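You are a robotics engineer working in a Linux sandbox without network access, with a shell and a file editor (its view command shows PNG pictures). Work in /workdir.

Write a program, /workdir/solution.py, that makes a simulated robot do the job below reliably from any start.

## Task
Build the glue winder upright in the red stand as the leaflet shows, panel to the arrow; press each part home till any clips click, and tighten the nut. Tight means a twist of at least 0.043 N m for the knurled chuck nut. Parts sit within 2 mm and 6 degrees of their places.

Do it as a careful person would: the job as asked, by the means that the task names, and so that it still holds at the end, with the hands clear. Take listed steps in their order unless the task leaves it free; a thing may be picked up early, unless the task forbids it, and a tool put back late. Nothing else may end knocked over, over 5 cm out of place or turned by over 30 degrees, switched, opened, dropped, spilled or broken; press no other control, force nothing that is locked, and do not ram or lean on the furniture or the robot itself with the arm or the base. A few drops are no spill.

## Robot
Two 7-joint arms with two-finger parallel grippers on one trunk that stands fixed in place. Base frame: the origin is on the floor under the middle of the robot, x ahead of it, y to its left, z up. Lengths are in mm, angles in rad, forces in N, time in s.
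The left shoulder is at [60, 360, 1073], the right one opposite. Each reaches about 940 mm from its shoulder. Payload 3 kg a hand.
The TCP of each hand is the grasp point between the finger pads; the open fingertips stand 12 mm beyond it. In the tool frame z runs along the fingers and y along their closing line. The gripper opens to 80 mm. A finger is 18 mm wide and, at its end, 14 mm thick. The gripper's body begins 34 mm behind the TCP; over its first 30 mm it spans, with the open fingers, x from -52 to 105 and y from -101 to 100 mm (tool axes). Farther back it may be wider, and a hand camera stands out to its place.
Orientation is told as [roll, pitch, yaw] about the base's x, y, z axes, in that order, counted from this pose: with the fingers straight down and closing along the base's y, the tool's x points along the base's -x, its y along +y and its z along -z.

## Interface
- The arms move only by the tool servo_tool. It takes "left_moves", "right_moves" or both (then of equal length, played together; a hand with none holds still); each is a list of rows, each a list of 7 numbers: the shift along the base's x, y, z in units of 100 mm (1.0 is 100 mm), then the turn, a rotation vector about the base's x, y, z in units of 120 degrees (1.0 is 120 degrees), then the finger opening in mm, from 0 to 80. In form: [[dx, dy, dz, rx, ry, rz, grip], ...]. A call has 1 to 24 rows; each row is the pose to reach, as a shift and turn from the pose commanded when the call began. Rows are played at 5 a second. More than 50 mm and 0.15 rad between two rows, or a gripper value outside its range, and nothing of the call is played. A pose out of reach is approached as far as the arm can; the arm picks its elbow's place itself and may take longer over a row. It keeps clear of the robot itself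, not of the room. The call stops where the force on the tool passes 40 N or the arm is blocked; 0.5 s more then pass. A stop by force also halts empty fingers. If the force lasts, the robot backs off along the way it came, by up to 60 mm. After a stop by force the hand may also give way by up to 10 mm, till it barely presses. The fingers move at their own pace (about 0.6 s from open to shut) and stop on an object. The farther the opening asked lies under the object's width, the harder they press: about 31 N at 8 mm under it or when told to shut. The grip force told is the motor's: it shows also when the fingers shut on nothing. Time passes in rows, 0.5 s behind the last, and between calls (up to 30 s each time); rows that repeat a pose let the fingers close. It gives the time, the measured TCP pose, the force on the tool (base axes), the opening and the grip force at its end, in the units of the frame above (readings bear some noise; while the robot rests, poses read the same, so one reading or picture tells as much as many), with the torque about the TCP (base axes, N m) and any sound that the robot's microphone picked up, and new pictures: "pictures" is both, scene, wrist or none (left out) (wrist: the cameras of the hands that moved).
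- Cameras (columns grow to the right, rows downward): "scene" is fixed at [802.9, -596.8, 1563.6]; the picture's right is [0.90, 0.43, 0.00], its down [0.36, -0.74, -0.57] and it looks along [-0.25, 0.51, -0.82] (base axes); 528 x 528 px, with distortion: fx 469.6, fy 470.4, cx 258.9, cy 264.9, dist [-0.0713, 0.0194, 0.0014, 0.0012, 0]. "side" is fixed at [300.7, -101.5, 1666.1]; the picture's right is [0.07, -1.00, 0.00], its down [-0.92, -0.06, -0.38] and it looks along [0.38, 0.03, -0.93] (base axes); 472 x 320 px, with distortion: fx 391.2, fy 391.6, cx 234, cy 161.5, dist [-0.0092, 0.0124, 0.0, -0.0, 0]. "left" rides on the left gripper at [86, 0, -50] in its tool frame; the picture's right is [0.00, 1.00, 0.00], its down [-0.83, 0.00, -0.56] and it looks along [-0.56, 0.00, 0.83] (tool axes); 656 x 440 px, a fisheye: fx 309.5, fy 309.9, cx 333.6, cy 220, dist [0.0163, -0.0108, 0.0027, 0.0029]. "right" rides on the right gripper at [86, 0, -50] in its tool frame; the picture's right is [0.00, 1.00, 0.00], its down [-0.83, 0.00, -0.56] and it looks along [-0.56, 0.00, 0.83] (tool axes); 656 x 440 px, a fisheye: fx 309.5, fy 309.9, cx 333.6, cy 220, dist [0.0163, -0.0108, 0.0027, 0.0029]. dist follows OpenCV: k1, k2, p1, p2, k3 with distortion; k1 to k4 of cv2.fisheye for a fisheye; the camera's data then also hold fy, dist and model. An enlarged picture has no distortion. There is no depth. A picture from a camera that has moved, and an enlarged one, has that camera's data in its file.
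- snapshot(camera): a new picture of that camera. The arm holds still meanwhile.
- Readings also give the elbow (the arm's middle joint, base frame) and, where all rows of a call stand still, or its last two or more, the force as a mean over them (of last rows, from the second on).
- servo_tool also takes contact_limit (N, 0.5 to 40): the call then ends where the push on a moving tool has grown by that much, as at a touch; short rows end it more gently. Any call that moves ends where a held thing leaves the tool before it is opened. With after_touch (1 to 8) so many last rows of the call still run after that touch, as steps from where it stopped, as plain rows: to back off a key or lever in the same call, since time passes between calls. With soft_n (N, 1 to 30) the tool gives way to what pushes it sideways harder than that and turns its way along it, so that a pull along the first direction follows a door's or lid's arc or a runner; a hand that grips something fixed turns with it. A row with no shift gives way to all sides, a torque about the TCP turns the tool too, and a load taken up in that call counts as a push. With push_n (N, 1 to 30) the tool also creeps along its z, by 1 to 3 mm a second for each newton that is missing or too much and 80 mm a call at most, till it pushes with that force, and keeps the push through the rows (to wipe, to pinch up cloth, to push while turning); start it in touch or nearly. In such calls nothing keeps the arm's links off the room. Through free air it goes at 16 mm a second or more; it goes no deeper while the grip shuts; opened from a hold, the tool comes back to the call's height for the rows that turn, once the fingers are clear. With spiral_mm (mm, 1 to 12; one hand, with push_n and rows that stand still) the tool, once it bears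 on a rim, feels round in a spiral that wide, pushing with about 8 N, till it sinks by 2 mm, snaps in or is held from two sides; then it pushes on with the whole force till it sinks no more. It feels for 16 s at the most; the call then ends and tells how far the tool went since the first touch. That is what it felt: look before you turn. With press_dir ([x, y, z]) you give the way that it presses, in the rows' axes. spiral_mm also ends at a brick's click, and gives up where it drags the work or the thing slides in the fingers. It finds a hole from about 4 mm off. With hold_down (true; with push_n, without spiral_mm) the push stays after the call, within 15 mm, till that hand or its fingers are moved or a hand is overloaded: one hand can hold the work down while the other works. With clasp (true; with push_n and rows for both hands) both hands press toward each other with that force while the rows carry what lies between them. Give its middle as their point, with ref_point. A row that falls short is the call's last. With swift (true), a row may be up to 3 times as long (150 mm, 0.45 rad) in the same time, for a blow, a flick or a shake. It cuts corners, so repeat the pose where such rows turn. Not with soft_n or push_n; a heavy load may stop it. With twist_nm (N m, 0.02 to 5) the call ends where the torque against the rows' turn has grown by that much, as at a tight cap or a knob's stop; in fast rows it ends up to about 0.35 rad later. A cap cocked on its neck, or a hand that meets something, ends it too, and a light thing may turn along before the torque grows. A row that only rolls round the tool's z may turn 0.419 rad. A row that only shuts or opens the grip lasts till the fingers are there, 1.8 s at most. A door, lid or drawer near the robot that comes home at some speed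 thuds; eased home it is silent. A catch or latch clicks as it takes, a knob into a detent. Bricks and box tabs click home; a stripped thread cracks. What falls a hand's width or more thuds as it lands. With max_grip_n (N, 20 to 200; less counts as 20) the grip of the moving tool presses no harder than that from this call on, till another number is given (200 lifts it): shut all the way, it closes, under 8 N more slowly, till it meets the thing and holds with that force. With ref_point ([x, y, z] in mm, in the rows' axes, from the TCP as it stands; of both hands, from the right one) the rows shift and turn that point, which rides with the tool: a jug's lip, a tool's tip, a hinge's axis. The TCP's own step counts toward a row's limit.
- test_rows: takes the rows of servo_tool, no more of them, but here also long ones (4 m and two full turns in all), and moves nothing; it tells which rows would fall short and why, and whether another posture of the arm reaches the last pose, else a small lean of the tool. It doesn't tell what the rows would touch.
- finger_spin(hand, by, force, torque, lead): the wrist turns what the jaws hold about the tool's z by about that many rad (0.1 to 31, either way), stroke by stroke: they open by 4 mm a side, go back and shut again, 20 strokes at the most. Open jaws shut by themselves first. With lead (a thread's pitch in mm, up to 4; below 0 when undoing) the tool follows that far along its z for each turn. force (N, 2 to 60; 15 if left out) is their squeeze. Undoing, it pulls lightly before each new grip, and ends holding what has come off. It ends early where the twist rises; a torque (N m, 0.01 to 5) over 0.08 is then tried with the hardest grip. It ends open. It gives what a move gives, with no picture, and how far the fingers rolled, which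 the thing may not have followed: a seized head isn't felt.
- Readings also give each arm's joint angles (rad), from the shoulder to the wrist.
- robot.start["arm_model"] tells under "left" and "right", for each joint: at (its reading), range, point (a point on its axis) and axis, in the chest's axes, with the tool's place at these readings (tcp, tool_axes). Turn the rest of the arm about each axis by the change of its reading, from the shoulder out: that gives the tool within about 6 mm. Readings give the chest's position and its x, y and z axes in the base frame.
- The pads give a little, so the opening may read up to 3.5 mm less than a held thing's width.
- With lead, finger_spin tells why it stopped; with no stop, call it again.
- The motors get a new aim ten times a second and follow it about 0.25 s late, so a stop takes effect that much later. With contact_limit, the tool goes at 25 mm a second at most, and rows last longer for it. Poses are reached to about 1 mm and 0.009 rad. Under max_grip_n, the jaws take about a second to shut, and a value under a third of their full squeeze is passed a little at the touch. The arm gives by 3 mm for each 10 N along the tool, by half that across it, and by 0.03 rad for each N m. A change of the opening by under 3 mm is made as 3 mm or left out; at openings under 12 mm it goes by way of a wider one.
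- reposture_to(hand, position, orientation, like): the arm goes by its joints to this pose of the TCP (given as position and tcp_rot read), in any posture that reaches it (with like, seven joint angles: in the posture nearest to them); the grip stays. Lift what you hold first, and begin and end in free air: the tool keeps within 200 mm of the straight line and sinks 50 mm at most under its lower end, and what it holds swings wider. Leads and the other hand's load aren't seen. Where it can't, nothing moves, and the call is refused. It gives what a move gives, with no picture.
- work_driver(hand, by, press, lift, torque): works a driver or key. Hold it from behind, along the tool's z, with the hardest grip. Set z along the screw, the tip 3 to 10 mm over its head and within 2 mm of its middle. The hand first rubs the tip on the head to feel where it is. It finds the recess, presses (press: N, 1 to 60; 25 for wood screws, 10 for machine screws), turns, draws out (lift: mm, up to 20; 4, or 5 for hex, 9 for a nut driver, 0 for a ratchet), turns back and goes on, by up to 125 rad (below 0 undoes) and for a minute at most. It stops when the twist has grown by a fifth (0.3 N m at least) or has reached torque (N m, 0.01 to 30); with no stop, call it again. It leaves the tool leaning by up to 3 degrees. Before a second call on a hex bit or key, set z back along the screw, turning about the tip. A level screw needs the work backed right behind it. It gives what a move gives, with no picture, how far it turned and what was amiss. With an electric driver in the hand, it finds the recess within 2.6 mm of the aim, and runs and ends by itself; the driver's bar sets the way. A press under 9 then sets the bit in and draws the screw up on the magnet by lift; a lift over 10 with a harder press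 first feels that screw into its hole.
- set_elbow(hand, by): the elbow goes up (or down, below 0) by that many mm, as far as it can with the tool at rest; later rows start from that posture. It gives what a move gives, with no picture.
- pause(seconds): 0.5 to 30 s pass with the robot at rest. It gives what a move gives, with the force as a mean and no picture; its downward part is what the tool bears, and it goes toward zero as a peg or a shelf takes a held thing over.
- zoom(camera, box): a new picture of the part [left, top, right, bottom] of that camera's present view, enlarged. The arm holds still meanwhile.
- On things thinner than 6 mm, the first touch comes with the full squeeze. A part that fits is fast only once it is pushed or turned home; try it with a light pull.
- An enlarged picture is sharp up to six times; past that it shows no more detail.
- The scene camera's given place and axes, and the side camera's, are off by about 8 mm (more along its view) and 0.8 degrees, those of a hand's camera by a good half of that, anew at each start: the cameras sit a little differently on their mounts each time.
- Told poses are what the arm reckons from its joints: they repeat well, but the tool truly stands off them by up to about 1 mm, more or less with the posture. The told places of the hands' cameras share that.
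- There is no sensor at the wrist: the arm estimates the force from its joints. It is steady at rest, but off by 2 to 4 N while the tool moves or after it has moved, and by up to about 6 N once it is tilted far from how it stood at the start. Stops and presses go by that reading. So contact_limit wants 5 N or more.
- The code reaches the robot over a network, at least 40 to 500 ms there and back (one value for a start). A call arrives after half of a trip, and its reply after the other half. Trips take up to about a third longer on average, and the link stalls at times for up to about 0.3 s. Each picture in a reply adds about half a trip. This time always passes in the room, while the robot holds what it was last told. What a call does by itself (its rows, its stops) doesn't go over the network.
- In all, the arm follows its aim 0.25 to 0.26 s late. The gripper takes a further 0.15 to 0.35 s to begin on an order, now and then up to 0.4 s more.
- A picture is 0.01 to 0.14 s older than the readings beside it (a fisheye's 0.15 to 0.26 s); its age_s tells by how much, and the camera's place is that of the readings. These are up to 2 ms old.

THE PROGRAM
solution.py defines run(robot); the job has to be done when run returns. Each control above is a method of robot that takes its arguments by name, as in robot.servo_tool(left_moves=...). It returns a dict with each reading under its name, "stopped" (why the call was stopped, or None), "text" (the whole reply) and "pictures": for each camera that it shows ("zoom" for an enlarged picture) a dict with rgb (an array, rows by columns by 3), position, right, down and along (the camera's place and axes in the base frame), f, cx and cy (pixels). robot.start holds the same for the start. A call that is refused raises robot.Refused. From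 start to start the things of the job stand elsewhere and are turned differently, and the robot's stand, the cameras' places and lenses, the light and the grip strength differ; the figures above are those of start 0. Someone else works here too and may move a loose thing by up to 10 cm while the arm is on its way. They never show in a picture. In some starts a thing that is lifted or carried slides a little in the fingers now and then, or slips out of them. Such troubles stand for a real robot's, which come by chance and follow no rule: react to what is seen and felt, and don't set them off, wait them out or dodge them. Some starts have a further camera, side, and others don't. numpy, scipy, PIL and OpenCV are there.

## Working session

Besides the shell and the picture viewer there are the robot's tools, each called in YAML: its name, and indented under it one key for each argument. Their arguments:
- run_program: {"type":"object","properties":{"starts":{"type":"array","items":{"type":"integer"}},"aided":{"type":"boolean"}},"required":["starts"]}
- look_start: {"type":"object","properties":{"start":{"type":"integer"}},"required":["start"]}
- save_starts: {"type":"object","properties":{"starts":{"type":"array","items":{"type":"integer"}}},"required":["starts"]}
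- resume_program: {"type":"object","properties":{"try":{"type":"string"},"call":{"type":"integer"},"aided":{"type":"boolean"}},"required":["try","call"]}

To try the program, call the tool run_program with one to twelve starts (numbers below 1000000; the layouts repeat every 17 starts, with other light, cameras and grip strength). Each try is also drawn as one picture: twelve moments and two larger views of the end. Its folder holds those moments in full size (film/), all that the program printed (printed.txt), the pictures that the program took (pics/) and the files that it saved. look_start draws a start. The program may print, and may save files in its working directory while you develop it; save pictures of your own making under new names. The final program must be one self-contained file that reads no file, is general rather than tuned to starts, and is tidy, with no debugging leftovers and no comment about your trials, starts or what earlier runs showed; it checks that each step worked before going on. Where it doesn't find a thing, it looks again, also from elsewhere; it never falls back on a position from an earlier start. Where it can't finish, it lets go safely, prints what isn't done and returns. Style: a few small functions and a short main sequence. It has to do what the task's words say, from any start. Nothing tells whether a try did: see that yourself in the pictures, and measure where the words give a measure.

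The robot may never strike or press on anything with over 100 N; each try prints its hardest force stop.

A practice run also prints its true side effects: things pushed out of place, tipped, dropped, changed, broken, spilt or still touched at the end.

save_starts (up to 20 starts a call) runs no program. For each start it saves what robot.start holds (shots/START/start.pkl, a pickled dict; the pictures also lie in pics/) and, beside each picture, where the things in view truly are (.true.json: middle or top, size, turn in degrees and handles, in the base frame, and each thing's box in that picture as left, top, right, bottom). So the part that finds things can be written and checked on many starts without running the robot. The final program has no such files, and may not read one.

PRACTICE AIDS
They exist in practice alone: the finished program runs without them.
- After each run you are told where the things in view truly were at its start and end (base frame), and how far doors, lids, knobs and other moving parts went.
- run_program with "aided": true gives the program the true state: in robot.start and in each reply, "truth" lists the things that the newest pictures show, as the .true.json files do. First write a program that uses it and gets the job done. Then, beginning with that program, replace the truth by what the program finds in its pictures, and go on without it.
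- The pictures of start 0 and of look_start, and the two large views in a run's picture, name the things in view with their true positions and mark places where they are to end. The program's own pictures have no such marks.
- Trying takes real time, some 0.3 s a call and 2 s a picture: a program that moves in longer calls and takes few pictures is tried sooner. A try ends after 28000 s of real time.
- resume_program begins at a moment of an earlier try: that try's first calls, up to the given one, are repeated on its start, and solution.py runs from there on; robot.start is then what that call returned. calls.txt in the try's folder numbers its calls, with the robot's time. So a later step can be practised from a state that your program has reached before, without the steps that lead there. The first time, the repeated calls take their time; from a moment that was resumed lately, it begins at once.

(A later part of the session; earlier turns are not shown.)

```bash
cd /workdir; cat src/f_room.py src/h_survey.py
```

```text
# ---------------------------------------------------------------- moving about

TABLE_HEIGHT = 740.0  # a first guess, till the stand is found


def finger_boxes(narrowest, widest):
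    """Boxes round the fingers between two openings, in the tool's axes."""
    boxes = np.array([[(-8.7, 0, -5), (8.7, 14.2, 10.3)], [(-6, 0, 10), (6, 14.2, 12.4)], [(-10.5, 8, -36), (10.5, 27, -5)]])
    boxes += np.array([[0, narrowest / 2, 0], [0, widest / 2, 0]])
    return np.r_[boxes, np.sort(boxes * (1, -1, 1), axis=1)]


def hand_boxes(opening, load=None):
    """Boxes round the fingers, the hand and what it holds, in the tool's axes."""
    held = [] if load is None else [[(each.min(axis=0), each.max(axis=0)) for each in np.array_split(
        load.dots[np.argsort(load.shape.dots[:, 2])], 4)]]
    return np.concatenate([finger_boxes(0, opening), HAND, *held])


def gap(boxes, tool, points):
    """The least gap between boxes on the tool and these points."""
    local = apply(inverse(tool), points[np.abs(points - tool[:3, 3]).max(axis=1) < 190])
    return np.maximum(boxes[:, :1] - local, local - boxes[:, 1:]).max(axis=2).min(initial=100)


def lowest(boxes, tool):
    return tool[2, 3] + np.minimum(boxes[:, 0] * tool[2, :3], boxes[:, 1] * tool[2, :3]).sum(axis=1).min()


class Room:
    """The two arms and what is known of their surroundings."""

    def __init__(self, robot):
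        self.arms = [Arm(robot, side) for side in ("left", "right")]
        self.things, self.built, self.misses, self.table = {}, ["stand"], {}, TABLE_HEIGHT

    def other(self, arm):
        return self.arms[arm is self.arms[0]]

    def nearest_arm(self, point):
        return min(self.arms, key=lambda arm: np.linalg.norm(arm.chain.points[0] - point))

    def loose(self):
        return [name for name in self.things if name in PARTS and name not in self.built]

    def screens(self):
        return [thing for name, thing in self.things.items() if name not in (*POSTS, "bolts")]

    def dots(self, without=()):
        return np.concatenate([np.zeros((0, 3))] + [t.dots for name, t in self.things.items() if name not in without])

    def floor(self, points, margin=0.0):
        """The height of the table or the board under each point, the boards taken wider by the margin."""
        boards = [np.abs(apply(inverse(self.things[name].pose), points)[..., :2]) < BOARD.high[:2] + margin for name in POSTS]
        return self.table + BOARD.high[2] * np.any(np.all(boards, axis=-1), axis=0)

    def on_table(self, point):
        x, y, _ = apply(inverse(self.things["stand"].pose), point)
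        return -315 < x < 400 and -240 < y < 220

    def has_place_for(self, part, thing):
        """Whether a part may be there: on the table, not in another thing and not where it was looked for in vain."""
        others = cKDTree(self.dots(without=POSTS))
        return (self.on_table(thing.middle) and -12 < thing.dots[:, 2].min() - self.table < 25
                and np.mean(others.query(thing.dots)[0] < 2) < 0.15
                and all(np.linalg.norm(thing.middle - miss) > 6 for miss in self.misses.get(part.name, ())))

    def links_clear(self, arm, joints, dots):
        """Whether the arm's links keep off the table and the things."""
        middles, radii = arm.chain.balls(joints)
        low = middles[:, 2] - radii < dots[:, 2].max(initial=self.table) + 15
        return (np.all(middles[:, 2] - radii > self.table + 15)
                and np.all(np.linalg.norm(middles[low, None] - dots[::3], axis=2) > radii[low, None] + 10))

    def arms_clear(self, arm, joints):
        """Whether the arm keeps off the other one."""
        other = self.other(arm)
        (mine, my_radii), (theirs, their_radii) = arm.chain.balls(joints, True), other.chain.balls(other.joints, True)
        return np.all(np.linalg.norm(mine[:, None] - theirs, axis=2) > my_radii[:, None] + their_radii + 20)

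    def follow(self, arm, poses, dots):
        """Whether the arm can go through these poses."""
        joints = arm.joints
        for tool in poses:
            joints = arm.chain.solve(tool, joints)
            if joints is None or not (self.links_clear(arm, joints, dots) and self.arms_clear(arm, joints)):
                return False
        return True

    def route(self, arm, goal, opening):
        """The lowest clear way to the goal, or None."""
        def room_at(tool):
            return min(gap(boxes, tool, dots), lowest(boxes, tool) - self.table - 4)

        start, boxes, dots = arm.aim, hand_boxes(opening, arm.load), self.dots()
        wanted = min(12, room_at(start) - 0.5, room_at(goal) - 0.5)
        roll = (swing_and_roll(goal)[3] - swing_and_roll(start)[3] + 180) % 360 - 180
        top = max(start[2, 3], goal[2, 3])
        for whole_turns in (0, -int(np.sign(roll))):
            if abs(arm.joints[6] + np.radians(roll + 360 * whole_turns) - (arm.chain.low[6] + arm.chain.high[6]) / 2) > 4.4:
                continue
            for height in (None, top, top + 40, top + 90, top + 160):
                if all(room_at(tool) >= wanted for tool in path(start, goal, height, whole_turns, speed=12)):
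                    poses = path(start, goal, height, whole_turns)
                    if self.follow(arm, poses, dots):
                        return poses
                    if height is not None:
                        break
        return None

    def try_move(self, arm, goal, grip=None, rest=7):
        """Moves the arm to the goal if there is a clear way, and tells whether there was one."""
        way = self.route(arm, goal, max(arm.width, arm.grip if grip is None else grip))
        if way is not None:
            arm.go(way, grip, rest)
        return way is not None

    def move(self, arm, goal, grip=None, rest=7):
        """Moves the arm to the goal, if need be with the other arm out of the way and by way of home."""
        if self.try_move(arm, goal, grip, rest):
            return
        self.park(self.other(arm))
        if not (self.try_move(arm, goal, grip, rest) or self.park(arm) and self.try_move(arm, goal, grip, rest)):
            raise Trouble(f"the {arm.side} arm finds no clear way")

    def park(self, arm):
        return distance(arm.tool, arm.home) < 20 or self.try_move(arm, arm.home, rest=0)

    def hands(self):
        return [thing for arm in self.arms for thing in (*arm.fingers(), Thing(PALM, arm.tool))]

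    def look(self, arm, point, radius, screens=()):
        return View(arm.zoom(point, radius), arm.tool, arm.mount, [*self.hands(), *screens])

    def go_to_see(self, arm, point, stations):
        """Brings the arm's camera to the first (azimuth, elevation, distance) from the point that it can reach."""
        boxes, dots = hand_boxes(80), self.dots()
        for azimuth, elevation, away in stations:
            tool = pose(point) @ turn(Z, azimuth) @ turn(Y, -max(35 - elevation, 0)) @ DOWNWARD
            tool[:3, 3] += apply(turn(Z, azimuth) @ turn(Y, elevation), -away * X) - tool[:3, :3] @ arm.mount[:3, 3]
            if gap(boxes, tool, dots) > 20 and lowest(boxes, tool) > self.table + 30:
                joints = arm.chain.reach(tool)
                if joints is not None and self.arms_clear(arm, joints) and self.try_move(arm, tool, 80):
                    return True
        return False


# ---------------------------------------------------------------- getting to know the table

def view_from_above(room, arm, point, radius, away=330):
    """A picture of a place on the table from the arm's side, or None if the arm can't get there."""
    facing = heading(point - arm.chain.points[0])
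    stations = [(facing + aside, elevation, away + more)
                for more in (0, 90, 220) for elevation in (62, 52, 72, 40) for aside in (0, 30, -30)]
    return room.look(arm, point, radius) if room.go_to_see(arm, point, stations) else None


def find_stand(room):
    """Finds the stand in wide views of the table and checks it from nearer. Gives the wide views."""
    for ahead, aside in ((600, 170), (520, 330), (720, 60)):
        views = [view_from_above(room, arm, np.array([ahead, side * aside, room.table]), 450, away=480)
                 for arm, side in zip(room.arms, (1, -1))]
        views = [view for view in views if view]
        for _, stand in search(views, STAND, "red", [(UPRIGHT, yaw) for yaw in range(0, 90, 10)], room.table)[:3]:
            view = view_from_above(room, room.nearest_arm(stand.middle), stand.middle, 90)
            if not view:
                continue
            quarters = [best_match(view, [turned(stand, quarter + a) for a in (-6, -3, 0, 3, 6)], 30, 0.8)[1]
                        for quarter in (0, 90, 180, 270)]
            score, stand = max(((confirm(each, [view], lean=0.1), each) for each in quarters), key=lambda pair: pair[0])
            if score > 0.25:
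                room.things.update({"stand": stand, "leaflet": Thing(LEAFLET, stand.pose @ shift(y=160)),
                                    "next kit": Thing(NEXT_KIT, stand.pose)})
                return views
    raise Trouble("the red stand is nowhere to be seen")


def calibrate(room, arm):
    """Finds how the camera truly sits on the hand, from pictures of the fingers, and then the stand by that camera."""
    stand, fingers, sights = room.things["stand"], [], []
    facing = heading(stand.middle - arm.chain.points[0])
    for opening, asides in zip((70, 50, 30), ((0, 15, -15), (70, 55, 40, 25, 10), (-70, -55, -40, -25, -10))):
        if room.go_to_see(arm, stand.middle, [(facing + aside, elevation, away) for away, elevation in (
                (260, 55), (380, 45), (550, 40)) for aside in asides]):
            sights.append((room.look(arm, stand.middle, 65), stand))
        arm.set_grip(opening, rest=3)
        view = View(arm.zoom(arm.tool[:3, 3], opening / 2 + 32), np.eye(4), arm.mount, [Thing(PALM, np.eye(4))])
        fingers += [(view, Thing(FINGER, inverse(arm.tool) @ finger.pose)) for finger in arm.fingers()]
    mount = Thing(None, arm.mount)
    for view, _ in fingers + sights:
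        view.mount = mount
    if np.nanmean(fit(fingers, {mount: slack(mount.pose, 4, 0.6)}, (7, 3, 1.5))) < 0.3:
        raise Trouble(f"the {arm.side} camera doesn't show its fingers where they should be")
    arm.mount = mount.pose
    fit(sights, {stand: slack(stand.pose, 20, (0.1, 0.1, 3))}, (25, 4, 2))


def find_fixtures(room, overviews, views):
    """Finds the leaflet and the two boards, each near its place round the stand."""
    stand = room.things["stand"].pose
    room.table = stand[2, 3]
    room.things.update({"bolts": Thing(BOLTS, stand), "next kit": Thing(NEXT_KIT, stand)})
    for name, shape, at in (("leaflet", LEAFLET, (-10, 195)), ("left board", BOARD, (-150, -15)), ("right board", BOARD, (155, -25))):
        guesses = [Thing(shape, stand @ shift(*at) @ turn(Z, yaw)) for yaw in np.arange(-15, 15.1, 1.5)]
        found = [best_match(view, guesses, 90, 2.5)[1] for view in overviews]
        scores = [np.nanmean(np.r_[0, fit([(view, thing) for view in overviews + views], {thing: slack(
            thing.pose, (10, 10, 0.1), (0.01, 0.01, 2))}, widths=(6, 5, 4, 3, 2, 1.5, 1))]) for thing in found]
        thing = found[np.argmax(scores)]
        room.things[name] = thing if shape is LEAFLET else Thing(POSTS[name], thing.pose)


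def second_look(room, shape, thing):
    """Whether a close view from another side bears out that the thing is there, and has this shape."""
    arm, seen = room.nearest_arm(thing.middle), Thing(shape, thing.pose)
    facing = heading(thing.middle - arm.chain.points[0])
    if not room.go_to_see(arm, thing.middle, [(facing + aside, elevation, away) for away, elevation in (
            (230, 55), (330, 50), (450, 45)) for aside in (40, -40, 20, -20, 0)]):
        return False
    view = room.look(arm, thing.middle, shape.radius + 25, room.screens())
    _, seen = best_match(view, [turned(seen, yaw) for yaw in (0, -5, 5)], 12, 0.5)
    score = confirm(seen, [view], play=(3, 3, 1))
    thing.pose = seen.pose
    return score > 0.27


def identify(room, parts, views, tumbled=False):
    """Notes those of the parts that the views show, the surest first and no two in one place."""
    def sought(part):
        return ROD_IN_HOLDER if part.name == "rod" and not tumbled else part.shape

    for effort in (1, 3):
        for view in views:
            view.screens += [thing for thing in room.screens() if thing not in view.screens]
        found = [(score, part, Thing(part.shape, thing.pose)) for part in parts if part.name not in room.things
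                 for score, thing in search(views, sought(part), part.colour, part.stances(tumbled), room.table + 4,
                                            room.on_table, effort, part.mark)]
        for score, part, thing in sorted(found, key=lambda each: -each[0]):
            if score > 0.26 / effort ** 0.4 and part.name not in room.things and room.has_place_for(part, thing):
                if score > 0.45 or second_look(room, sought(part), thing):
                    room.things[part.name] = thing


def scan(room, places, away=330):
    """Views of these places (in the stand's axes), each by the arm nearest to it."""
    points, views = apply(room.things["stand"].pose, places), []
    for arm in room.arms:
        mine = [point for point in points if room.nearest_arm(point) is arm]
        if mine:
            room.park(room.other(arm))
        views += [view_from_above(room, arm, point, 0.41 * away, away) for point in mine]
    return [view for view in views if view]


TILES = [(x, y, 0) for i, x in enumerate((-240, -80, 80, 240)) for y in (-150, -10, 130)[::(-1) ** i]]


def survey(room):
    overviews = find_stand(room)
    for arm in sorted(room.arms, key=lambda arm: arm is room.nearest_arm(room.things["stand"].middle)):
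        room.park(room.other(arm))
        calibrate(room, arm)
    for view, arm in zip(overviews, room.arms):
        view.mount.pose = arm.mount
    views = scan(room, TILES)
    find_fixtures(room, overviews, views)
    identify(room, PARTS.values(), views)
```

```bash
cd /workdir; cat src/i_plan.py src/j_hands.py src/k_build.py
```

```text
# ---------------------------------------------------------------- choosing grasps

TILTS = sorted({*range(-165, 181, 15), -50, -40, 40, 50})
HAND_CORNERS = np.array([corner for box in HAND for corner in itertools.product(*box.T)])


def nearest_rest(at):
    return max((UPRIGHT, UPSIDE_DOWN, ON_FRONT, ON_BACK, ON_SIDE, inverse(ON_SIDE)), key=lambda rest: rest[2, :3] @ at[2, :3])


class Grasp:
    """A way to hold a part: the hand is turned by side about the part's axis and tilted about its closing line."""

    def __init__(self, part, side, tilt, tips):
        self.part, self.side, self.tilt, self.width = part, side, tilt, part.width(side)
        self.opening, self.stretch = max(self.width + 7, 14), np.arange(max(tips, 0), part.top, 0.1)[:, None] * Z
        self.boxes = finger_boxes(self.width, self.opening)
        self.tips = np.concatenate([PAD + y * Y for y in np.unique(self.boxes[[0, 3], :, 1])])
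        tool = turn(Z, side) @ turn(Y, tilt) @ DOWNWARD @ shift(x=4 * np.sin(np.radians(tilt)), z=-7.5)
        self.pose = shift(z=tips - apply(tool, PAD)[:, 2].min()) @ tool
        self.cost = 0.6 * part.tips.index(tips) + 0.2 * (side in part.sides[2:])

    def firm(self, load):
        """Whether the pads cover enough of the part's axis when it has this pose in the tool."""
        x, _, z = np.abs(apply(load, self.stretch) - 4 * Z).T
        return np.sum((x < 7.5) & (z < 8.6) & (0.78 * x + z < 13)) >= min(0.6 * len(x), 40)

    def on(self, room, at, lean):
        """The tool's pose on the part at a pose, clear of the floor, and the part's pose in the tool then; or None.

        With a lean the hand is turned to one side, and the part follows as the fingers close."""
        tool = at @ self.pose
        if abs(tool[2, 1]) > 0.35 or tool[2, 2] > -0.4:
            return None
        middle = pose(apply(tool, 7.5 * Z))
        leaning = middle @ turn(unit(np.cross(tool[:3, 1], Z)), lean) @ inverse(middle)
        tips = apply(leaning @ tool, self.tips)
        tool = shift(z=max(0.0, 0.8 - np.min(tips[:, 2] - room.floor(tips, 1.5)))) @ leaning @ tool
        load = inverse(tool) @ leaning @ at
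        load[1, 3] = 0
        return (tool, load) if self.firm(load) else None


@dataclass(eq=False)
class Move:
    """One grasp that takes a part to a goal, with what it costs and the loose parts that are in its way."""
    arm: Arm
    grasp: Grasp
    lean: float
    tool: np.ndarray
    load: np.ndarray
    cost: float
    blockers: list
    goal: np.ndarray = None


class Planner:
    """Finds ways to move one part among the other things."""

    def __init__(self, room, part):
        self.room, self.part, self.patience = room, part, 30000
        self.grasps = [Grasp(part, *each) for each in itertools.product(part.sides or range(0, 360, 30), TILTS, part.tips)]
        self.loose = {name: room.things[name].dots for name in room.loose() if name != part.name}
        self.build = room.dots(without=set(room.things) - set(room.built))
        self.fixed = room.dots(without=[*room.loose(), *room.built])
        self.everything, self.holds, self.reached = room.dots(without=[part.name]), {}, {}

    def judge(self, grasp, tool):
        """What it costs to have the hand there, and the loose parts in its way; None if it can't be there."""
        self.patience -= 1
        if self.patience < 0:
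            raise Trouble(f"no way was found to move the {self.part.name}")
        corners = apply(tool, HAND_CORNERS)
        headroom = np.min(corners[:, 2] - self.room.floor(corners, 15))
        if (headroom < 4 or gap(HAND, tool, self.fixed) < 6 or gap(HAND, tool, self.build) < 5
                or gap(grasp.boxes, tool, self.build) < 0.1 or gap(grasp.boxes, tool, self.fixed) < 0.4):
            return None
        gaps = {name: min(gap(grasp.boxes, tool, dots), gap(HAND, tool, dots) - 2)
                for name, dots in self.loose.items() if np.abs(dots[0] - tool[:3, 3]).max() < 220}
        blockers = [name for name in gaps if gaps[name] < 2]
        tight = min([10, headroom, *[each for each in gaps.values() if each >= 2]])
        return 1.5 * np.arccos(np.clip(-tool[2, 2], -1, 1)) + 3 / tight + 6 * len(blockers), blockers

    def reaches(self, arm, tool, rise):
        """Whether the arm gets there, and that much higher too."""
        key = arm.side, rise, tool.round(1).tobytes()
        if key not in self.reached:
            joints = arm.chain.reach(tool)
            self.reached[key] = (joints is not None and self.room.links_clear(arm, joints, self.everything)
                                 and arm.chain.solve(shift(z=rise) @ tool, joints) is not None)
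        return self.reached[key]

    def holds_at(self, at, leans):
        """The ways to take hold of the part at a pose, the cheapest first."""
        key, dots = (at.tobytes(), leans), apply(at, self.part.shape.dots)
        if key not in self.holds:
            holds = []
            for grasp, lean in itertools.product(self.grasps, leans):
                tool, load = grasp.on(self.room, at, lean) or (None, None)
                verdict = tool is not None and gap(HAND, tool, dots) > 4 and self.judge(grasp, tool)
                holds += [Move(arm, grasp, lean, tool, load, grasp.cost + verdict[0] + arm.effort(tool) + 5 * abs(tool[2, 1]),
                               verdict[1]) for arm in self.room.arms if verdict]
            self.holds[key] = sorted(holds, key=lambda hold: hold.cost)
        return self.holds[key]

    def moves(self, at, goals, leans=(0,), rise=30):
        """For each hold of the part at a pose, the best way to one of the goals."""
        for hold in self.holds_at(at, leans):
            options = []
            for goal in goals:
                tool = goal @ inverse(hold.load)
                tips = apply(tool, hold.grasp.tips)
                verdict = (tool[2, 2] < -0.4 and np.all(tips[:, 2] > self.room.floor(tips) + 0.3)
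                           and self.reaches(hold.arm, hold.tool, 50) and self.judge(hold.grasp, tool))
                if verdict:
                    options.append(replace(hold, goal=goal, cost=hold.cost + verdict[0] + hold.arm.effort(tool),
                                           blockers=hold.blockers + verdict[1]))
            yield from itertools.islice((move for move in sorted(options, key=lambda move: move.cost)
                                         if self.reaches(hold.arm, move.goal @ inverse(hold.load), rise)), 1)

    def best_move(self, at, goals, leans=(0,), rise=30):
        return min(itertools.islice(self.moves(at, goals, leans, rise), 6), key=lambda move: move.cost, default=None)

    def seats(self):
        """The poses in the build that are right for the part."""
        spins = (0,) if self.part.name == "housing" else (0, 180) if self.part.sides else range(0, 360, 30)
        return [self.room.things[self.part.base].pose @ shift(z=self.part.seat + self.part.drop) @ turn(Z, spin) for spin in spins]

    def free_spots(self, away_from=()):
        """A few level places on the mat and the boards with much room round them, near the robot and off these points."""
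        grid = apply(self.room.things["stand"].pose, list(itertools.product(range(-230, 231, 10), range(-170, 101, 10), [0])))
        crowd = np.r_[self.everything[self.everything[:, 2] < self.room.table + 100], np.reshape(away_from, (-1, 3))]
        space, size = cKDTree(crowd[:, :2]).query(grid[:, :2])[0], np.linalg.norm(self.part.shape.high[:2]) + 3
        near = np.min([np.linalg.norm(grid - arm.chain.points[0], axis=1) for arm in self.room.arms], axis=0)
        good = (space > self.part.shape.radius + 8) & (self.room.floor(grid, size) == self.room.floor(grid, -size))
        spots = []
        for spot in grid[good][np.argsort((np.abs(near - 620) / 6 - np.minimum(space, 80))[good])]:
            if len(spots) < 5 and all(np.linalg.norm(spot - other) > 60 for other in spots):
                spots.append(np.r_[spot[:2], self.room.floor(spot)])
        return spots

    def stopovers(self, rests, away_from=()):
        """Poses at free spots in which the part lies flat, in lists by rest and spot."""
        for rest, spot in itertools.product(rests, self.free_spots(away_from)):
            things = [resting(self.part.shape, rest, yaw, spot) for yaw in range(0, 360, 30)]
            yield [thing.pose for thing in things
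                   if np.all(self.room.floor(thing.dots, 3) == spot[2]) and np.all(self.room.floor(thing.dots, -3) == spot[2])]

    def toward_seat(self, at, stops, leans=(0,)):
        """The first move of a way into the build on which the part is put down so many times, or None."""
        if not stops:
            return self.best_move(at, self.seats(), leans, self.build[:, 2].max() - self.seats()[0][2, 3] + 15)
        for goals in self.stopovers([UPRIGHT] + [rest for rest in [nearest_rest(at)] if rest is not UPRIGHT]):
            moves = [move for move in (self.best_move(at, [goal], leans) for goal in goals) if move]
            for move in sorted(moves, key=lambda move: move.cost):
                if self.toward_seat(move.goal, stops - 1):
                    return move
        return None

    def next_move(self):
        """The next move toward the seat, by the way with the fewest stops; and whether it ends in the build."""
        at = self.room.things[self.part.name].pose
        for stops, leans in ((0, (0,)), (1, (0,)), (0, LEANS), (1, LEANS), (2, (0,)), (2, LEANS)):
            move = self.toward_seat(at, stops, leans)
            if move:
                return move, not stops
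        raise Trouble(f"there is no way to bring the {self.part.name} to its place")


LEANS = (-8, 8, -16, 16)


# ---------------------------------------------------------------- taking and putting down

def over(room, arm, tool, opening, margin):
    """The tool's pose, raised till the hand and its load are that far from everything."""
    boxes, dots = hand_boxes(opening, arm.load), room.dots()
    for _ in range(150):
        if min(gap(boxes, tool, dots), lowest(boxes, tool) - room.table - 5) >= margin:
            break
        tool = shift(z=2) @ tool
    return tool


def settled(part, at):
    """The pose with a small tilt taken out, and with its x level if the part is round and doesn't stand."""
    if not part.sides and abs(at[2, 2]) < 0.99:
        at = at @ turn(Z, np.degrees(np.arctan2(at[2, 0], -at[2, 1])))
    tilt, middle = np.cross(at[:3, :3] @ nearest_rest(at)[2, :3], Z), pose(apply(at, part.shape.middle))
    return middle @ nudge(np.r_[0, 0, 0, tilt]) @ inverse(middle) @ at if np.linalg.norm(tilt) < 0.09 else at


def measure(room, move):
    """Fits the part's pose to two close views from over it, and tells whether it is there."""
    arm, part, opening = move.arm, move.grasp.part, move.grasp.opening
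    thing = room.things[part.name]
    hover = over(room, arm, move.tool, opening, 12)
    swings = [pose(thing.middle) @ turn(Z, degrees) @ pose(-thing.middle) @ hover for degrees in (50, -50, 30, -30)]
    firsts = sorted(swings[:2], key=lambda tool: angle(tool, arm.tool)) + swings[2:] + [shift(z=50) @ hover]
    if not any(room.try_move(arm, over(room, arm, tool, opening, 12), opening) for tool in firsts):
        room.move(arm, shift(z=30) @ hover, opening)
    views = [room.look(arm, thing.middle, part.shape.radius + 12, room.screens())]
    room.move(arm, hover, opening)
    views.append(room.look(arm, thing.middle, part.shape.radius + 12, room.screens()))
    sights = [(view, thing) for view in views]
    lock_on(sights, {thing: slack(pose(thing.middle), 4, (4, 4, 6))}, 6)
    thing.pose = settled(part, thing.pose)
    shares = fit(sights, {thing: slack(pose(thing.middle), 1, (0.01, 0.01, 2))}, (1.2,), (0.25, 0.2, 0.15, 0.1))
    return np.mean(np.nan_to_num(shares) * [view.colour_share(thing) for view in views]) > 0.2


def rise(room, arm, margin=15):
    """Goes straight up till the hand and its load are clear."""
    arm.go(path(arm.aim, over(room, arm, arm.aim, arm.width, margin), speed=8))


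def take(room, move):
    """Grips the part and lifts it."""
    arm, grasp, name = move.arm, move.grasp, move.grasp.part.name
    arm.go(path(arm.aim, shift(z=(arm.aim - move.tool)[2, 3]) @ move.tool), grasp.opening)
    arm.home_in(move.tool)
    load = inverse(arm.tool) @ move.tool @ move.load
    arm.set_grip(0, rest=2)
    if not -4 < arm.width - grasp.width < 1.5:
        raise Trouble(f"the fingers didn't get the {name}")
    arm.load = Thing(room.things.pop(name).shape, pose(load[:3, 3] * (1, 0, 1), move.load[:3, :3]))
    rise(room, arm)


# ---------------------------------------------------------------- building

def watch(room, arm, point):
    """Brings the other arm's camera to where it sees the point past this arm's fingers."""
    other, closing = room.other(arm), heading(arm.tool[:3, 1])
    facing = heading(point - other.chain.points[0])
    options = [(abs(off - 45) / 15 + away / 150 + abs(elevation - 24) / 10 + abs((azimuth - facing + 180) % 360 - 180) / 60,
                azimuth, elevation, away)
               for off in (45, 35, 55, 25, 65) for azimuth in closing + np.array([off, -off, 180 + off, 180 - off])
               for elevation in (24, 32, 40) for away in (250, 320, 400, 480, 600)]
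    if not room.go_to_see(other, point, [option[1:] for option in sorted(options)]):
        raise Trouble(f"the {other.side} arm finds no place from which to watch the build")


def sight(room, arm, thing, point, radius, play=2.0):
    """Fits the thing and the build to a view of the point by each camera. Tells how well the thing shows."""
    built = [room.things[name] for name in room.built]
    views = [room.look(each, point, radius, [thing, *room.screens()]) for each in (arm, room.other(arm))]
    eye = views[0].eye
    cameras = {view.mount: slack(view.mount.pose, 1.5, spread) for view, spread in zip(views, (0.001, 0.05))}
    lock_on([(view, each) for view in views for each in built], cameras, 4)
    lock_on([(view, thing) for view in views], {thing: slack(pose(thing.middle), play, 3)}, 2.5 * play)
    loose = {each: slack(pose(each.middle), 0.15, 0.3) for each in built[1:]}
    shares = fit([(view, each) for each in (thing, *built) for view in views],
                 {**loose, **cameras, thing: slack(pose(thing.middle), 1, 1.5)}, widths=(0.25, 0.2, 0.15, 0.1, 0.1))
    for each in (thing, *built):
        each.pose = pose(eye - views[0].eye) @ each.pose
    return shares


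def in_line(room, part, gate, height, now):
    """The pose in which the part is in line with the gate and that far over it, and is turned the least from now."""
    at = room.things[gate].pose @ shift(z=part.gates[gate] + height)
    spin = heading((inverse(at) @ now)[:3, 0])
    return at @ turn(Z, 180 * round(spin / 180) if part.sides else spin)


def height_over(room, arm, name):
    """How high the held part's bottom is over that of a built one."""
    return (inverse(room.things[name].pose) @ arm.tool @ arm.load.pose)[2, 3]


def steer(room, arm, part, gate, heights, **options):
    """Takes the held part through these heights over the gate, in line with it."""
    held = arm.tool @ arm.load.pose
    tools = [in_line(room, part, gate, height, held) @ inverse(arm.load.pose) for height in heights]
    arm.go([shift(z=(arm.tool - arm.aim)[2, 3]) @ arm.aim_for(tool) for tool in tools], rest=1, **options)


def check_load(room, arm):
    held = Thing(arm.load.shape, arm.tool @ arm.load.pose)
    sight(room, arm, held, held.pose[:3, 3], 38)
    arm.load.pose = inverse(arm.tool) @ held.pose


def enter(room, arm, part, gate):
    """Lowers the held part into the gate; where it lands on the rim, lifts it and tries again."""
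    for tries in range(15):
        if tries % 3 == 0:
            check_load(room, arm)
        steer(room, arm, part, gate, (3, 1.5, 0, -1.5, -3))
        note('  peck',gate,six(inverse(room.things[gate].pose)@arm.tool@arm.load.pose),'h %.2f'%(height_over(room, arm, gate)-part.gates[gate]),arm.force)
        if height_over(room, arm, gate) < part.gates[gate] - 1.5:
            return
        arm.go([shift(z=3) @ arm.aim, shift(z=6) @ arm.aim], rest=1)
    raise Trouble(f"the {part.name} doesn't go into the {gate}")
```

```bash
cd /workdir; cat dev/harness.py dev/harness2.py dev/e5.py dev/e4.py dev/lib.py dev/v.py dev/plan1.py; ls runs; du -sh runs; df -h /workdir | tail -1
```

```text
import pickle, time, os, sys
np.set_printoptions(precision=2, suppress=True, linewidth=170)
def truth(o):
    t=o.get('truth'); t=t['things'] if isinstance(t,dict) else t
    return {x['name']:x for x in t or []}
_vi=View.__init__
def _init(s,picture,*a,**k): _vi(s,picture,*a,**k); s.rgb=picture['rgb']
View.__init__=_init
def pack(v): return dict(pic=dict(rgb=v.rgb,f=v.focal,cx=v.centre[0],cy=v.centre[1]),carrier=v.carrier,mount=v.mount.pose)
def unpack(d): return View(d['pic'],d['carrier'],d['mount'])
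def draw(view,things,scale=1):
    im=view.rgb.copy()
    if scale!=1: im=cv2.resize(im,None,fx=scale,fy=scale,interpolation=cv2.INTER_CUBIC)
    for t,col in zip(things,itertools.cycle([(255,0,255),(255,255,0),(0,255,255)])):
        ids,w=view.edges(t); u=(view.pixels(apply(t.pose,t.shape.points[ids]))+.5)*scale-.5
        for p in u: cv2.circle(im,(int(p[0]*16),int(p[1]*16)),14,col,-1,cv2.LINE_AA,4)
    return np.ascontiguousarray(im[::-1,::-1] if view.camera[2,1]>0 else im)
def sheet(ims,out,cols=3,size=560,labels=None):
    ims=[cv2.resize(i,(size,size),interpolation=cv2.INTER_AREA) for i in ims]
    for i,l in zip(ims,labels or []): cv2.putText(i,str(l),(4,16),0,.5,(255,255,0),1,cv2.LINE_AA)
    while len(ims)%cols: ims.append(np.zeros_like(ims[0]))
    cv2.imwrite(out,np.vstack([np.hstack(ims[i:i+cols]) for i in range(0,len(ims),cols)])[...,::-1])
def six(p): return np.r_[p[:3,3],np.degrees(Rotation.from_matrix(p[:3,:3]).as_rotvec())]
LONG={'tail piece':'tail piece','blue contact board':'contact board','round cell':'cell','green control board':'control board','drive motor':'motor','gearbox':'gearbox','ball bearing':'bearing','winding rod':'rod','cell sleeve':'cell sleeve','motor mount':'motor mount','tool housing':'housing','nose piece':'nose piece','chuck body':'chuck body','knurled chuck nut':'nut','collet':'collet'}
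ALLSH={**SHAPES,**POSTS,'stand':STAND,'bolts':BOLTS,'leaflet':LEAFLET,'next kit':NEXT_KIT}
def freeze(room): return dict(things={n:t.pose.copy() for n,t in room.things.items()},built=list(room.built),table=room.table,misses=dict(room.misses),aims=[a.aim for a in room.arms],arms=[(a.mount,a.grip,None if a.load is None else ([n for n in SHAPES if SHAPES[n] is a.load.shape][0],a.load.pose)) for a in room.arms])
def thaw(room,f):
    room.things={n:Thing(ALLSH[n],p.copy()) for n,p in f['things'].items()}; room.built=list(f['built']); room.table=f['table']; room.misses=dict(f['misses'])
    for a,(m,g,l) in zip(room.arms,f['arms']): a.mount,a.grip,a.load=m,g,l and Thing(SHAPES[l[0]],l[1])


import builtins, re, resource
START=int(re.findall(r'start(\d+)',os.getcwd())[-1]) if 'start' in os.getcwd() else -1
def note(*a):
    with open('log.txt','a') as f: builtins.print(*a,file=f)
class Proxy:
    def __init__(s,robot,start=None,calls=0): s.r=robot; s.start=start or robot.start; s.calls=calls; s.Refused=robot.Refused; s.last=robot.start; s.truth={}
    def __getattr__(s,name):
        f=getattr(s.r,name)
        def g(**k):
            s.calls+=1; o=f(**k); s.last=o
            if o.get('truth'): s.truth.update({LONG.get(n,n):t for n,t in truth(o).items()})
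            if name!='zoom':
                extra=[l for l in o['text'].split('\n') if not re.match(r'(left_|right_|chest|t:|truth)',l) and l.strip()]
                if o.get('stopped') or any(w in o['text'] for w in ('click','sound','crack','thud')): note('   #',s.calls,name,o.get('stopped'),'|'.join(extra)[:300])
            return o
        return g
LOOKS=[]; NDUMP=[0]
_look=Room.look
def _l(s,*a,**k): v=_look(s,*a,**k); LOOKS.append(v); del LOOKS[:-4]; return v
Room.look=_l
def dump(tag,views,things,P):
    f='d%03d_%s'%(P.calls,tag.replace(' ','_'))
    sheet([draw(v,things) for v in views],f+'.jpg',cols=len(views),size=640)
    pickle.dump(dict(views=[pack(v) for v in views],things=[([n for n in ALLSH if ALLSH[n] is t.shape][0],t.pose.copy()) for t in things],arms=[(a.tool,a.width) for a in ROOM[0].arms]),open(f+'.pkl','wb'))
ROOM=[]
def checkpoint(room,P,tag,**more):
    st={k:v for k,v in P.start.items() if k!='truth'}
    pickle.dump(dict(calls=P.calls,room=freeze(room),start=st,**more),open('cp_%s.pkl'%tag.replace(' ','_'),'wb')); note('checkpoint',tag,'call',P.calls,'t',P.last.get('t'),'cpu %.0f'%time.process_time(),'MB',resource.getrusage(0).ru_maxrss//1024)
def begin(robot):
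    import signal
    def boom(*a): raise SystemExit('WATCHDOG')
    signal.signal(signal.SIGALRM,boom); signal.alarm(globals().get('WATCH',900))
    f='/workdir/dev/resume%d.pkl'%START
    if robot.start['t']>0.5:
        c=pickle.load(open(f,'rb')); P=Proxy(robot,c['start'],c['calls']); room=Room(P); thaw(room,c['room'])
        for i,a in enumerate(room.arms): a.read(robot.start); a.aim=c['room']['aims'][i] if 'aims' in c['room'] else a.tool
    else: c=None; P=Proxy(robot); room=Room(P)
    ROOM[:]=[room]
    return P,room,c
def versus(P,name,thing):
    t=P.truth.get(name)
    return '' if t is None else 'vs truth %s yaw %.1f tilt %.1f'%(thing.middle-t['centre'],t['yaw'],t['tilt'])
def use(P,room):
    g=globals()
    m0,s0=g['measure'],g['sight']
    def m1(room,move):
        th=room.things[move.grasp.part.name]; was=th.pose.copy(); ok=m0(room,move)
        note(' measure',move.grasp.part.name,ok,'moved',th.middle-apply(was,th.shape.middle),'%.1f'%angle(was,th.pose),six(th.pose),'low %.2f'%(th.dots[:,2].min()-room.floor(th.middle)),versus(P,move.grasp.part.name,th))
        dump('m',LOOKS[-2:],[th],P); return ok
    def s1(room,arm,thing,*a,**k):
        was=thing.pose.copy(); S=room.things['stand'].pose.copy(); r=s0(room,arm,thing,*a,**k); S1=room.things['stand'].pose
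        note(' sight',P.calls,'moved',six(inverse(was)@thing.pose),'build',(S1-S)[:3,3],'in stand',six(inverse(S1)@thing.pose),'last',six(inverse(S1)@room.things[room.built[-1]].pose),np.round(r,2)[:2] if np.ndim(r) else '%.2f'%r)
        dump('s',LOOKS[-2:],[thing]+[room.things[n] for n in room.built[::-1][:2]],P); return r
    g['measure'],g['sight']=m1,s1
def press(P,room,arm,part,force):
    base=arm.force.copy()
    for i in range(25):
        push=arm.force-base
        if push[2]>force or height_over(room,arm,part.base)<part.seat-6: break
        arm.go([pose(np.r_[push[:2]/8*(push[2]>3),-np.clip((force-push[2])/3.3,1.2,2.5)])@arm.aim],rest=1)
        note('   press h %.2f lag %.2f'%(height_over(room,arm,part.base),(arm.tool-arm.aim)[2,3]),arm.force-base,(inverse(room.things['stand'].pose)@arm.tool@arm.load.pose)[:2,3],arm.width)
def bring(P,room,name):
    part=PARTS[name]
    for _ in range(3):
        move,last=Planner(room,part).next_move(); arm=move.arm
        note(name,arm.side,move.grasp.side,move.grasp.tilt,last,move.blockers)
        room.park(room.other(arm))
        measure(room,move)
        move,last=Planner(room,part).next_move()
        if move.arm is not arm or angle(move.tool,arm.tool)>10: note('again',move.arm.side,move.grasp.side,move.grasp.tilt); arm=move.arm; room.park(room.other(arm)); measure(room,move); move.tool,move.load=move.grasp.on(room,room.things[name].pose,move.lean)
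        take(room,move); note('width',arm.width,'of',move.grasp.width)
        if last: break
        tool=move.goal@inverse(arm.load.pose); room.move(arm,over(room,arm,tool,arm.width,12)); arm.home_in(tool); arm.set_grip(move.grasp.opening,2)
        room.things[name]=Thing(part.shape,arm.tool@arm.load.pose); arm.load=None; rise(room,arm)
    goal=in_line(room,part,list(part.gates)[0],8,move.goal)
    room.move(arm,over(room,arm,goal@inverse(arm.load.pose),arm.width,7)); watch(room,arm,goal[:3,3]); check_load(room,arm)
    checkpoint(room,P,'over '+name,side=arm.side,opening=move.grasp.opening)
    return arm,move.grasp.opening
def fit_in(P,room,name,arm,opening,force=12):
    part=PARTS[name]
    for i,(gate,height) in enumerate(part.gates.items()):
        h=height_over(room,arm,gate)-height; steer(room,arm,part,gate,np.linspace(h,3,int(abs(h)/4)+2))
        if not part.drop: enter(room,arm,part,gate)
    if part.drop:
        check_load(room,arm); steer(room,arm,part,gate,(3,1.5,0,-.5))
    else:
        h=height_over(room,arm,gate)
        if h>part.seat+6: steer(room,arm,part,gate,np.linspace(h,part.seat+4,int((h-part.seat)/4)+2)-height)
        press(P,room,arm,part,force)
        arm.go(path(arm.aim,shift(z=-.5)@arm.tool,speed=3))
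    thing=Thing(part.shape,shift(z=-part.drop)@arm.tool@arm.load.pose)
    arm.set_grip(opening,2); arm.load=None; room.things[name]=thing; rise(room,arm,8)
    sight(room,arm,thing,thing.middle,38); room.built.append(name)
    spin=heading((inverse(room.things['stand'].pose)@thing.pose)[:3,0]); thing.pose=thing.pose@turn(Z,-(180*round(spin/180) if part.sides else spin))
    note('SEATED',name,six(inverse(room.things[part.base].pose)@thing.pose))
    checkpoint(room,P,name)
def run(robot):
    P,room,c=begin(robot); use(P,room)
    for name in room.built[1:]:
        thing=room.things[name]; spin=heading((inverse(room.things['stand'].pose)@thing.pose)[:3,0]); thing.pose=thing.pose@turn(Z,-(180*round(spin/180) if PARTS[name].sides else spin))
    for name in [n for n in PARTS if n not in room.built][:COUNT]:
        held=[a for a in room.arms if a.load]
        fit_in(P,room,name,*((held[0],c['opening']) if held else bring(P,room,name)),FORCE)
def run(robot):
    P,room,c=begin(robot)
    survey(room)
    for n,t in room.things.items(): note(n,six(t.pose),versus(P,n,t))
    checkpoint(room,P,'survey')
    print('missing',[n for n in PARTS if n not in room.things])
import glob
for f in sorted(glob.glob('/workdir/src/[a-x]_*.py'))+['/workdir/dev/harness.py']: exec(compile(open(f).read(),f,'exec'))
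import sys,cv2,numpy as np,glob
r=sys.argv[1]; ims=[cv2.imread(glob.glob(f'/workdir/runs/{r}/d{int(n):03d}_*.jpg')[0]) for n in sys.argv[2:]]
im=np.vstack(ims); 
if len(ims)>2: im=cv2.resize(im,None,fx=.75,fy=.75,interpolation=cv2.INTER_AREA)
cv2.imwrite('/tmp/a.jpg',im)
import os; os.environ['OPENBLAS_NUM_THREADS']='1'
exec(open('/workdir/dev/lib.py').read()); cv2.setNumThreads(1)
import types
res=pickle.load(open('dev/cal1.pkl','rb'))
def load(k):
    c=f'dev/room{k}.pkl'; f=f'runs/010_start{k}/survey.pkl'
    if not os.path.exists(c):
        o=pickle.load(open(f,'rb')); S=res[f,'right'][1]
        def mk(s,d):
            v=unpack(d); v.mount.pose=res[f,s][0]; v.screens=[Thing(FINGER,v.carrier@turn(Z,a)@shift(y=40)) for a in(0,180)]+[Thing(PALM,v.carrier)]; return v
        room=Room(types.SimpleNamespace(start=o['start'])); room.things['stand']=Thing(STAND,S)
        find_fixtures(room,[mk(s,d) for s,d in o['wide'][1::2]],[mk(s,d) for s,c_,d in o['tiles']])
        T={LONG.get(n,n):t for n,t in o['truth'].items()}
        for n,p in PARTS.items():
            t=T[n]; th=Thing(p.shape,pose(t['centre'])@turn(Z,t['yaw'])@turn(X,t['tilt'])@pose(-p.shape.middle))
            if n in('chuck body',) or n=='cell' and t['tilt']>45:
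                vs=[mk(s,d) for s,c_,d in o['tiles']]; th=search(vs,p.shape,p.colour,p.stances(False),744,lambda q:np.linalg.norm(q-t['centre'])<25)[0][1]
            if abs(t['tilt'])<2 or abs(t['tilt']-90)<2 or n=='chuck body':
                low=th.dots[:,2].min(); fl=room.floor(th.dots).max() if n=='chuck body' else room.floor(th.middle)
                if abs(low-fl)<3.5: th.pose[2,3]+=fl-low
            room.things[n]=th
        pickle.dump((o['start'],freeze(room)),open(c,'wb'))
    st,fr=pickle.load(open(c,'rb')); room=Room(types.SimpleNamespace(start=st)); thaw(room,fr); return room
if __name__=='__main__':
  for k in sys.argv[1:]:
    room=load(k); line=''; t00=time.time(); S=room.things['stand'].pose
    for n,p in PARTS.items():
        t0=time.time(); line+=' | '+n[:5]
        for _ in range(4):
            try: m,last=Planner(room,p).next_move(); stops=not last
            except Trouble: line+=' !!NONE'; break
            if m.grasp.tilt or stops or m.blockers: line+=' %s%d/%d'%(m.arm.side[0],m.grasp.side,m.grasp.tilt)+(' L%d'%m.lean if m.lean else '')+(' B%s'%m.blockers if m.blockers else '')+('>up' if stops and m.goal[2,2]>.9 else '>lay' if stops else '')
            room.things[n].pose=m.goal
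            if not stops: break
        room.things[n].pose=S@shift(z=p.seat); room.built.append(n)
        if time.time()-t0>5: line+=' (%.0fs)'%(time.time()-t0)
    print(k,line,'%.0fs'%(time.time()-t00),flush=True)
002_start1
003_start2
004_start0
005_start0
006_start0
007_start0
008_start0
009_start0
009_start14
010_start18
010_start19
010_start20
010_start21
010_start22
010_start23
010_start24
010_start25
010_start26
010_start29
010_start31
010_start33
011_start0
012_start0
012_start19
013_start0
014_start0
015_start0
016_start0
017_start0
018_start0
019_start0
020_start0
021_start0
022_start0
023_start0
024_start0
1.4G	runs
/dev/vda        252G  3.0G   79G   4% /
```

View /workdir/start0/pics/000_scene.png

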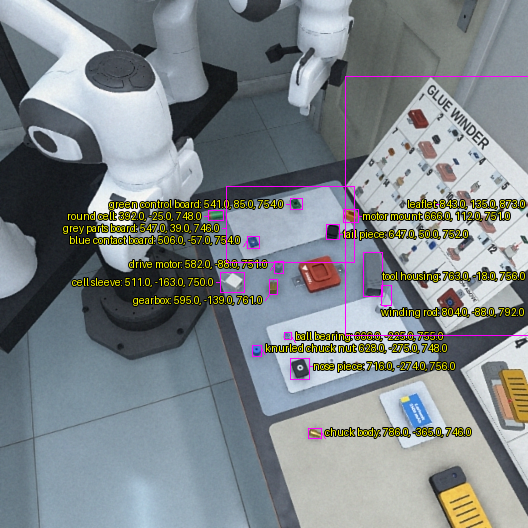

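```bash
cd /workdir; cat runs/024_start0/log.txt | cut -c1-260; ls runs/024_start0 | head -50; ls pics | head -40; ls dev/*.pkl
```

```text
 sight 158 moved [-0.07 -0.01  0.04 -0.    0.02 -0.05] build [0.15 0.17 0.05] in stand [ 0.09  0.34 30.08  0.07  0.39 -0.3 ] last [-0.04 -0.15 21.33  0.36  0.25  0.03] [0.49 0.64]
  peck tail piece [ 0.32 -0.1  10.83 -0.02 -0.07  0.22] h -2.27 [-0.9 -0.8  1.2]
   press h 10.53 lag 2.93 [-0.9 -0.7  4.6] [0.46 0.26] 19.0
   press h 10.43 lag 5.33 [-0.1 -0.5  8.2] [0.44 0.35] 19.0
   press h 10.13 lag 7.53 [-1.3 -1.2 11.9] [0.37 0.62] 19.0
   press h 10.03 lag 9.93 [-4.2 -3.2 18.3] [0.33 0.66] 19.0
   press h 9.23 lag 11.63 [-3.6 -0.5 20.7] [0.18 0.81] 19.0
   press h 9.23 lag 14.13 [-4.5 -1.6 26.2] [0.2  0.81] 19.0
   press h 9.23 lag 15.33 [-2.7 -0.6 28. ] [0.16 0.84] 19.0
   press h 9.13 lag 16.43 [-3.  -1.1 29.9] [0.16 0.84] 19.0
   press h 9.13 lag 17.63 [-3.5 -2.7 32.1] [0.11 0.86] 19.0
 sight 173 moved [ 0.25 -0.04 -0.    0.13  0.73 -0.01] build [0.11 0.04 0.23] in stand [ 0.22  0.46 23.65  0.42  0.26  0.1 ] last [-0.04 -0.15 21.33  0.36  0.25  0.03] [0.43 0.61]
SEATED cell sleeve [-0.11  0.22  9.5   0.34  0.14  0.12]
checkpoint cell sleeve call 173 t None cpu 2 MB 284
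cell right 90 90 False []
 measure cell True moved [-0.34 -0.08  0.64] 178.4 [405.37 -14.13 747.28 -46.77 -96.31  96.32] low -0.64 
width 14.8 of 16.45
cell right 270 60 True []
 measure cell True moved [ 0.11 -0.06  0.91] 0.4 [481.19  29.89 752.58 -52.25 -90.87  90.87] low -0.34 
   # 198 servo_tool stopped in row 3 (right hand): the force on the tool changed by as much as was asked; the commanded pose now lies on the row's line, as far along as the tool got right joints allow a turn about the tool's z of: [0.698, -6.283]|stopped in ro
calls.txt
cp_cell_sleeve.pkl
d158_s.jpg
d158_s.pkl
d173_s.jpg
d173_s.pkl
d178_m.jpg
d178_m.pkl
d194_m.jpg
d194_m.pkl
film
film.png
log.txt
pics
printed.txt
solution.py
crop.png
crop_a.png
m.png
m2.png
p11.png
panels.png
scenes0.png
scenes1.png
dev/F.pkl
dev/P0.pkl
dev/cal1.pkl
dev/cal2.pkl
dev/col1.pkl
dev/fit3.pkl
dev/layouts.pkl
dev/resume0.pkl
dev/room18.pkl
dev/room19.pkl
dev/room20.pkl
dev/room21.pkl
dev/room22.pkl
dev/room23.pkl
dev/room24.pkl
dev/room25.pkl
dev/room26.pkl
dev/room29.pkl
dev/room31.pkl
dev/room33.pkl
```

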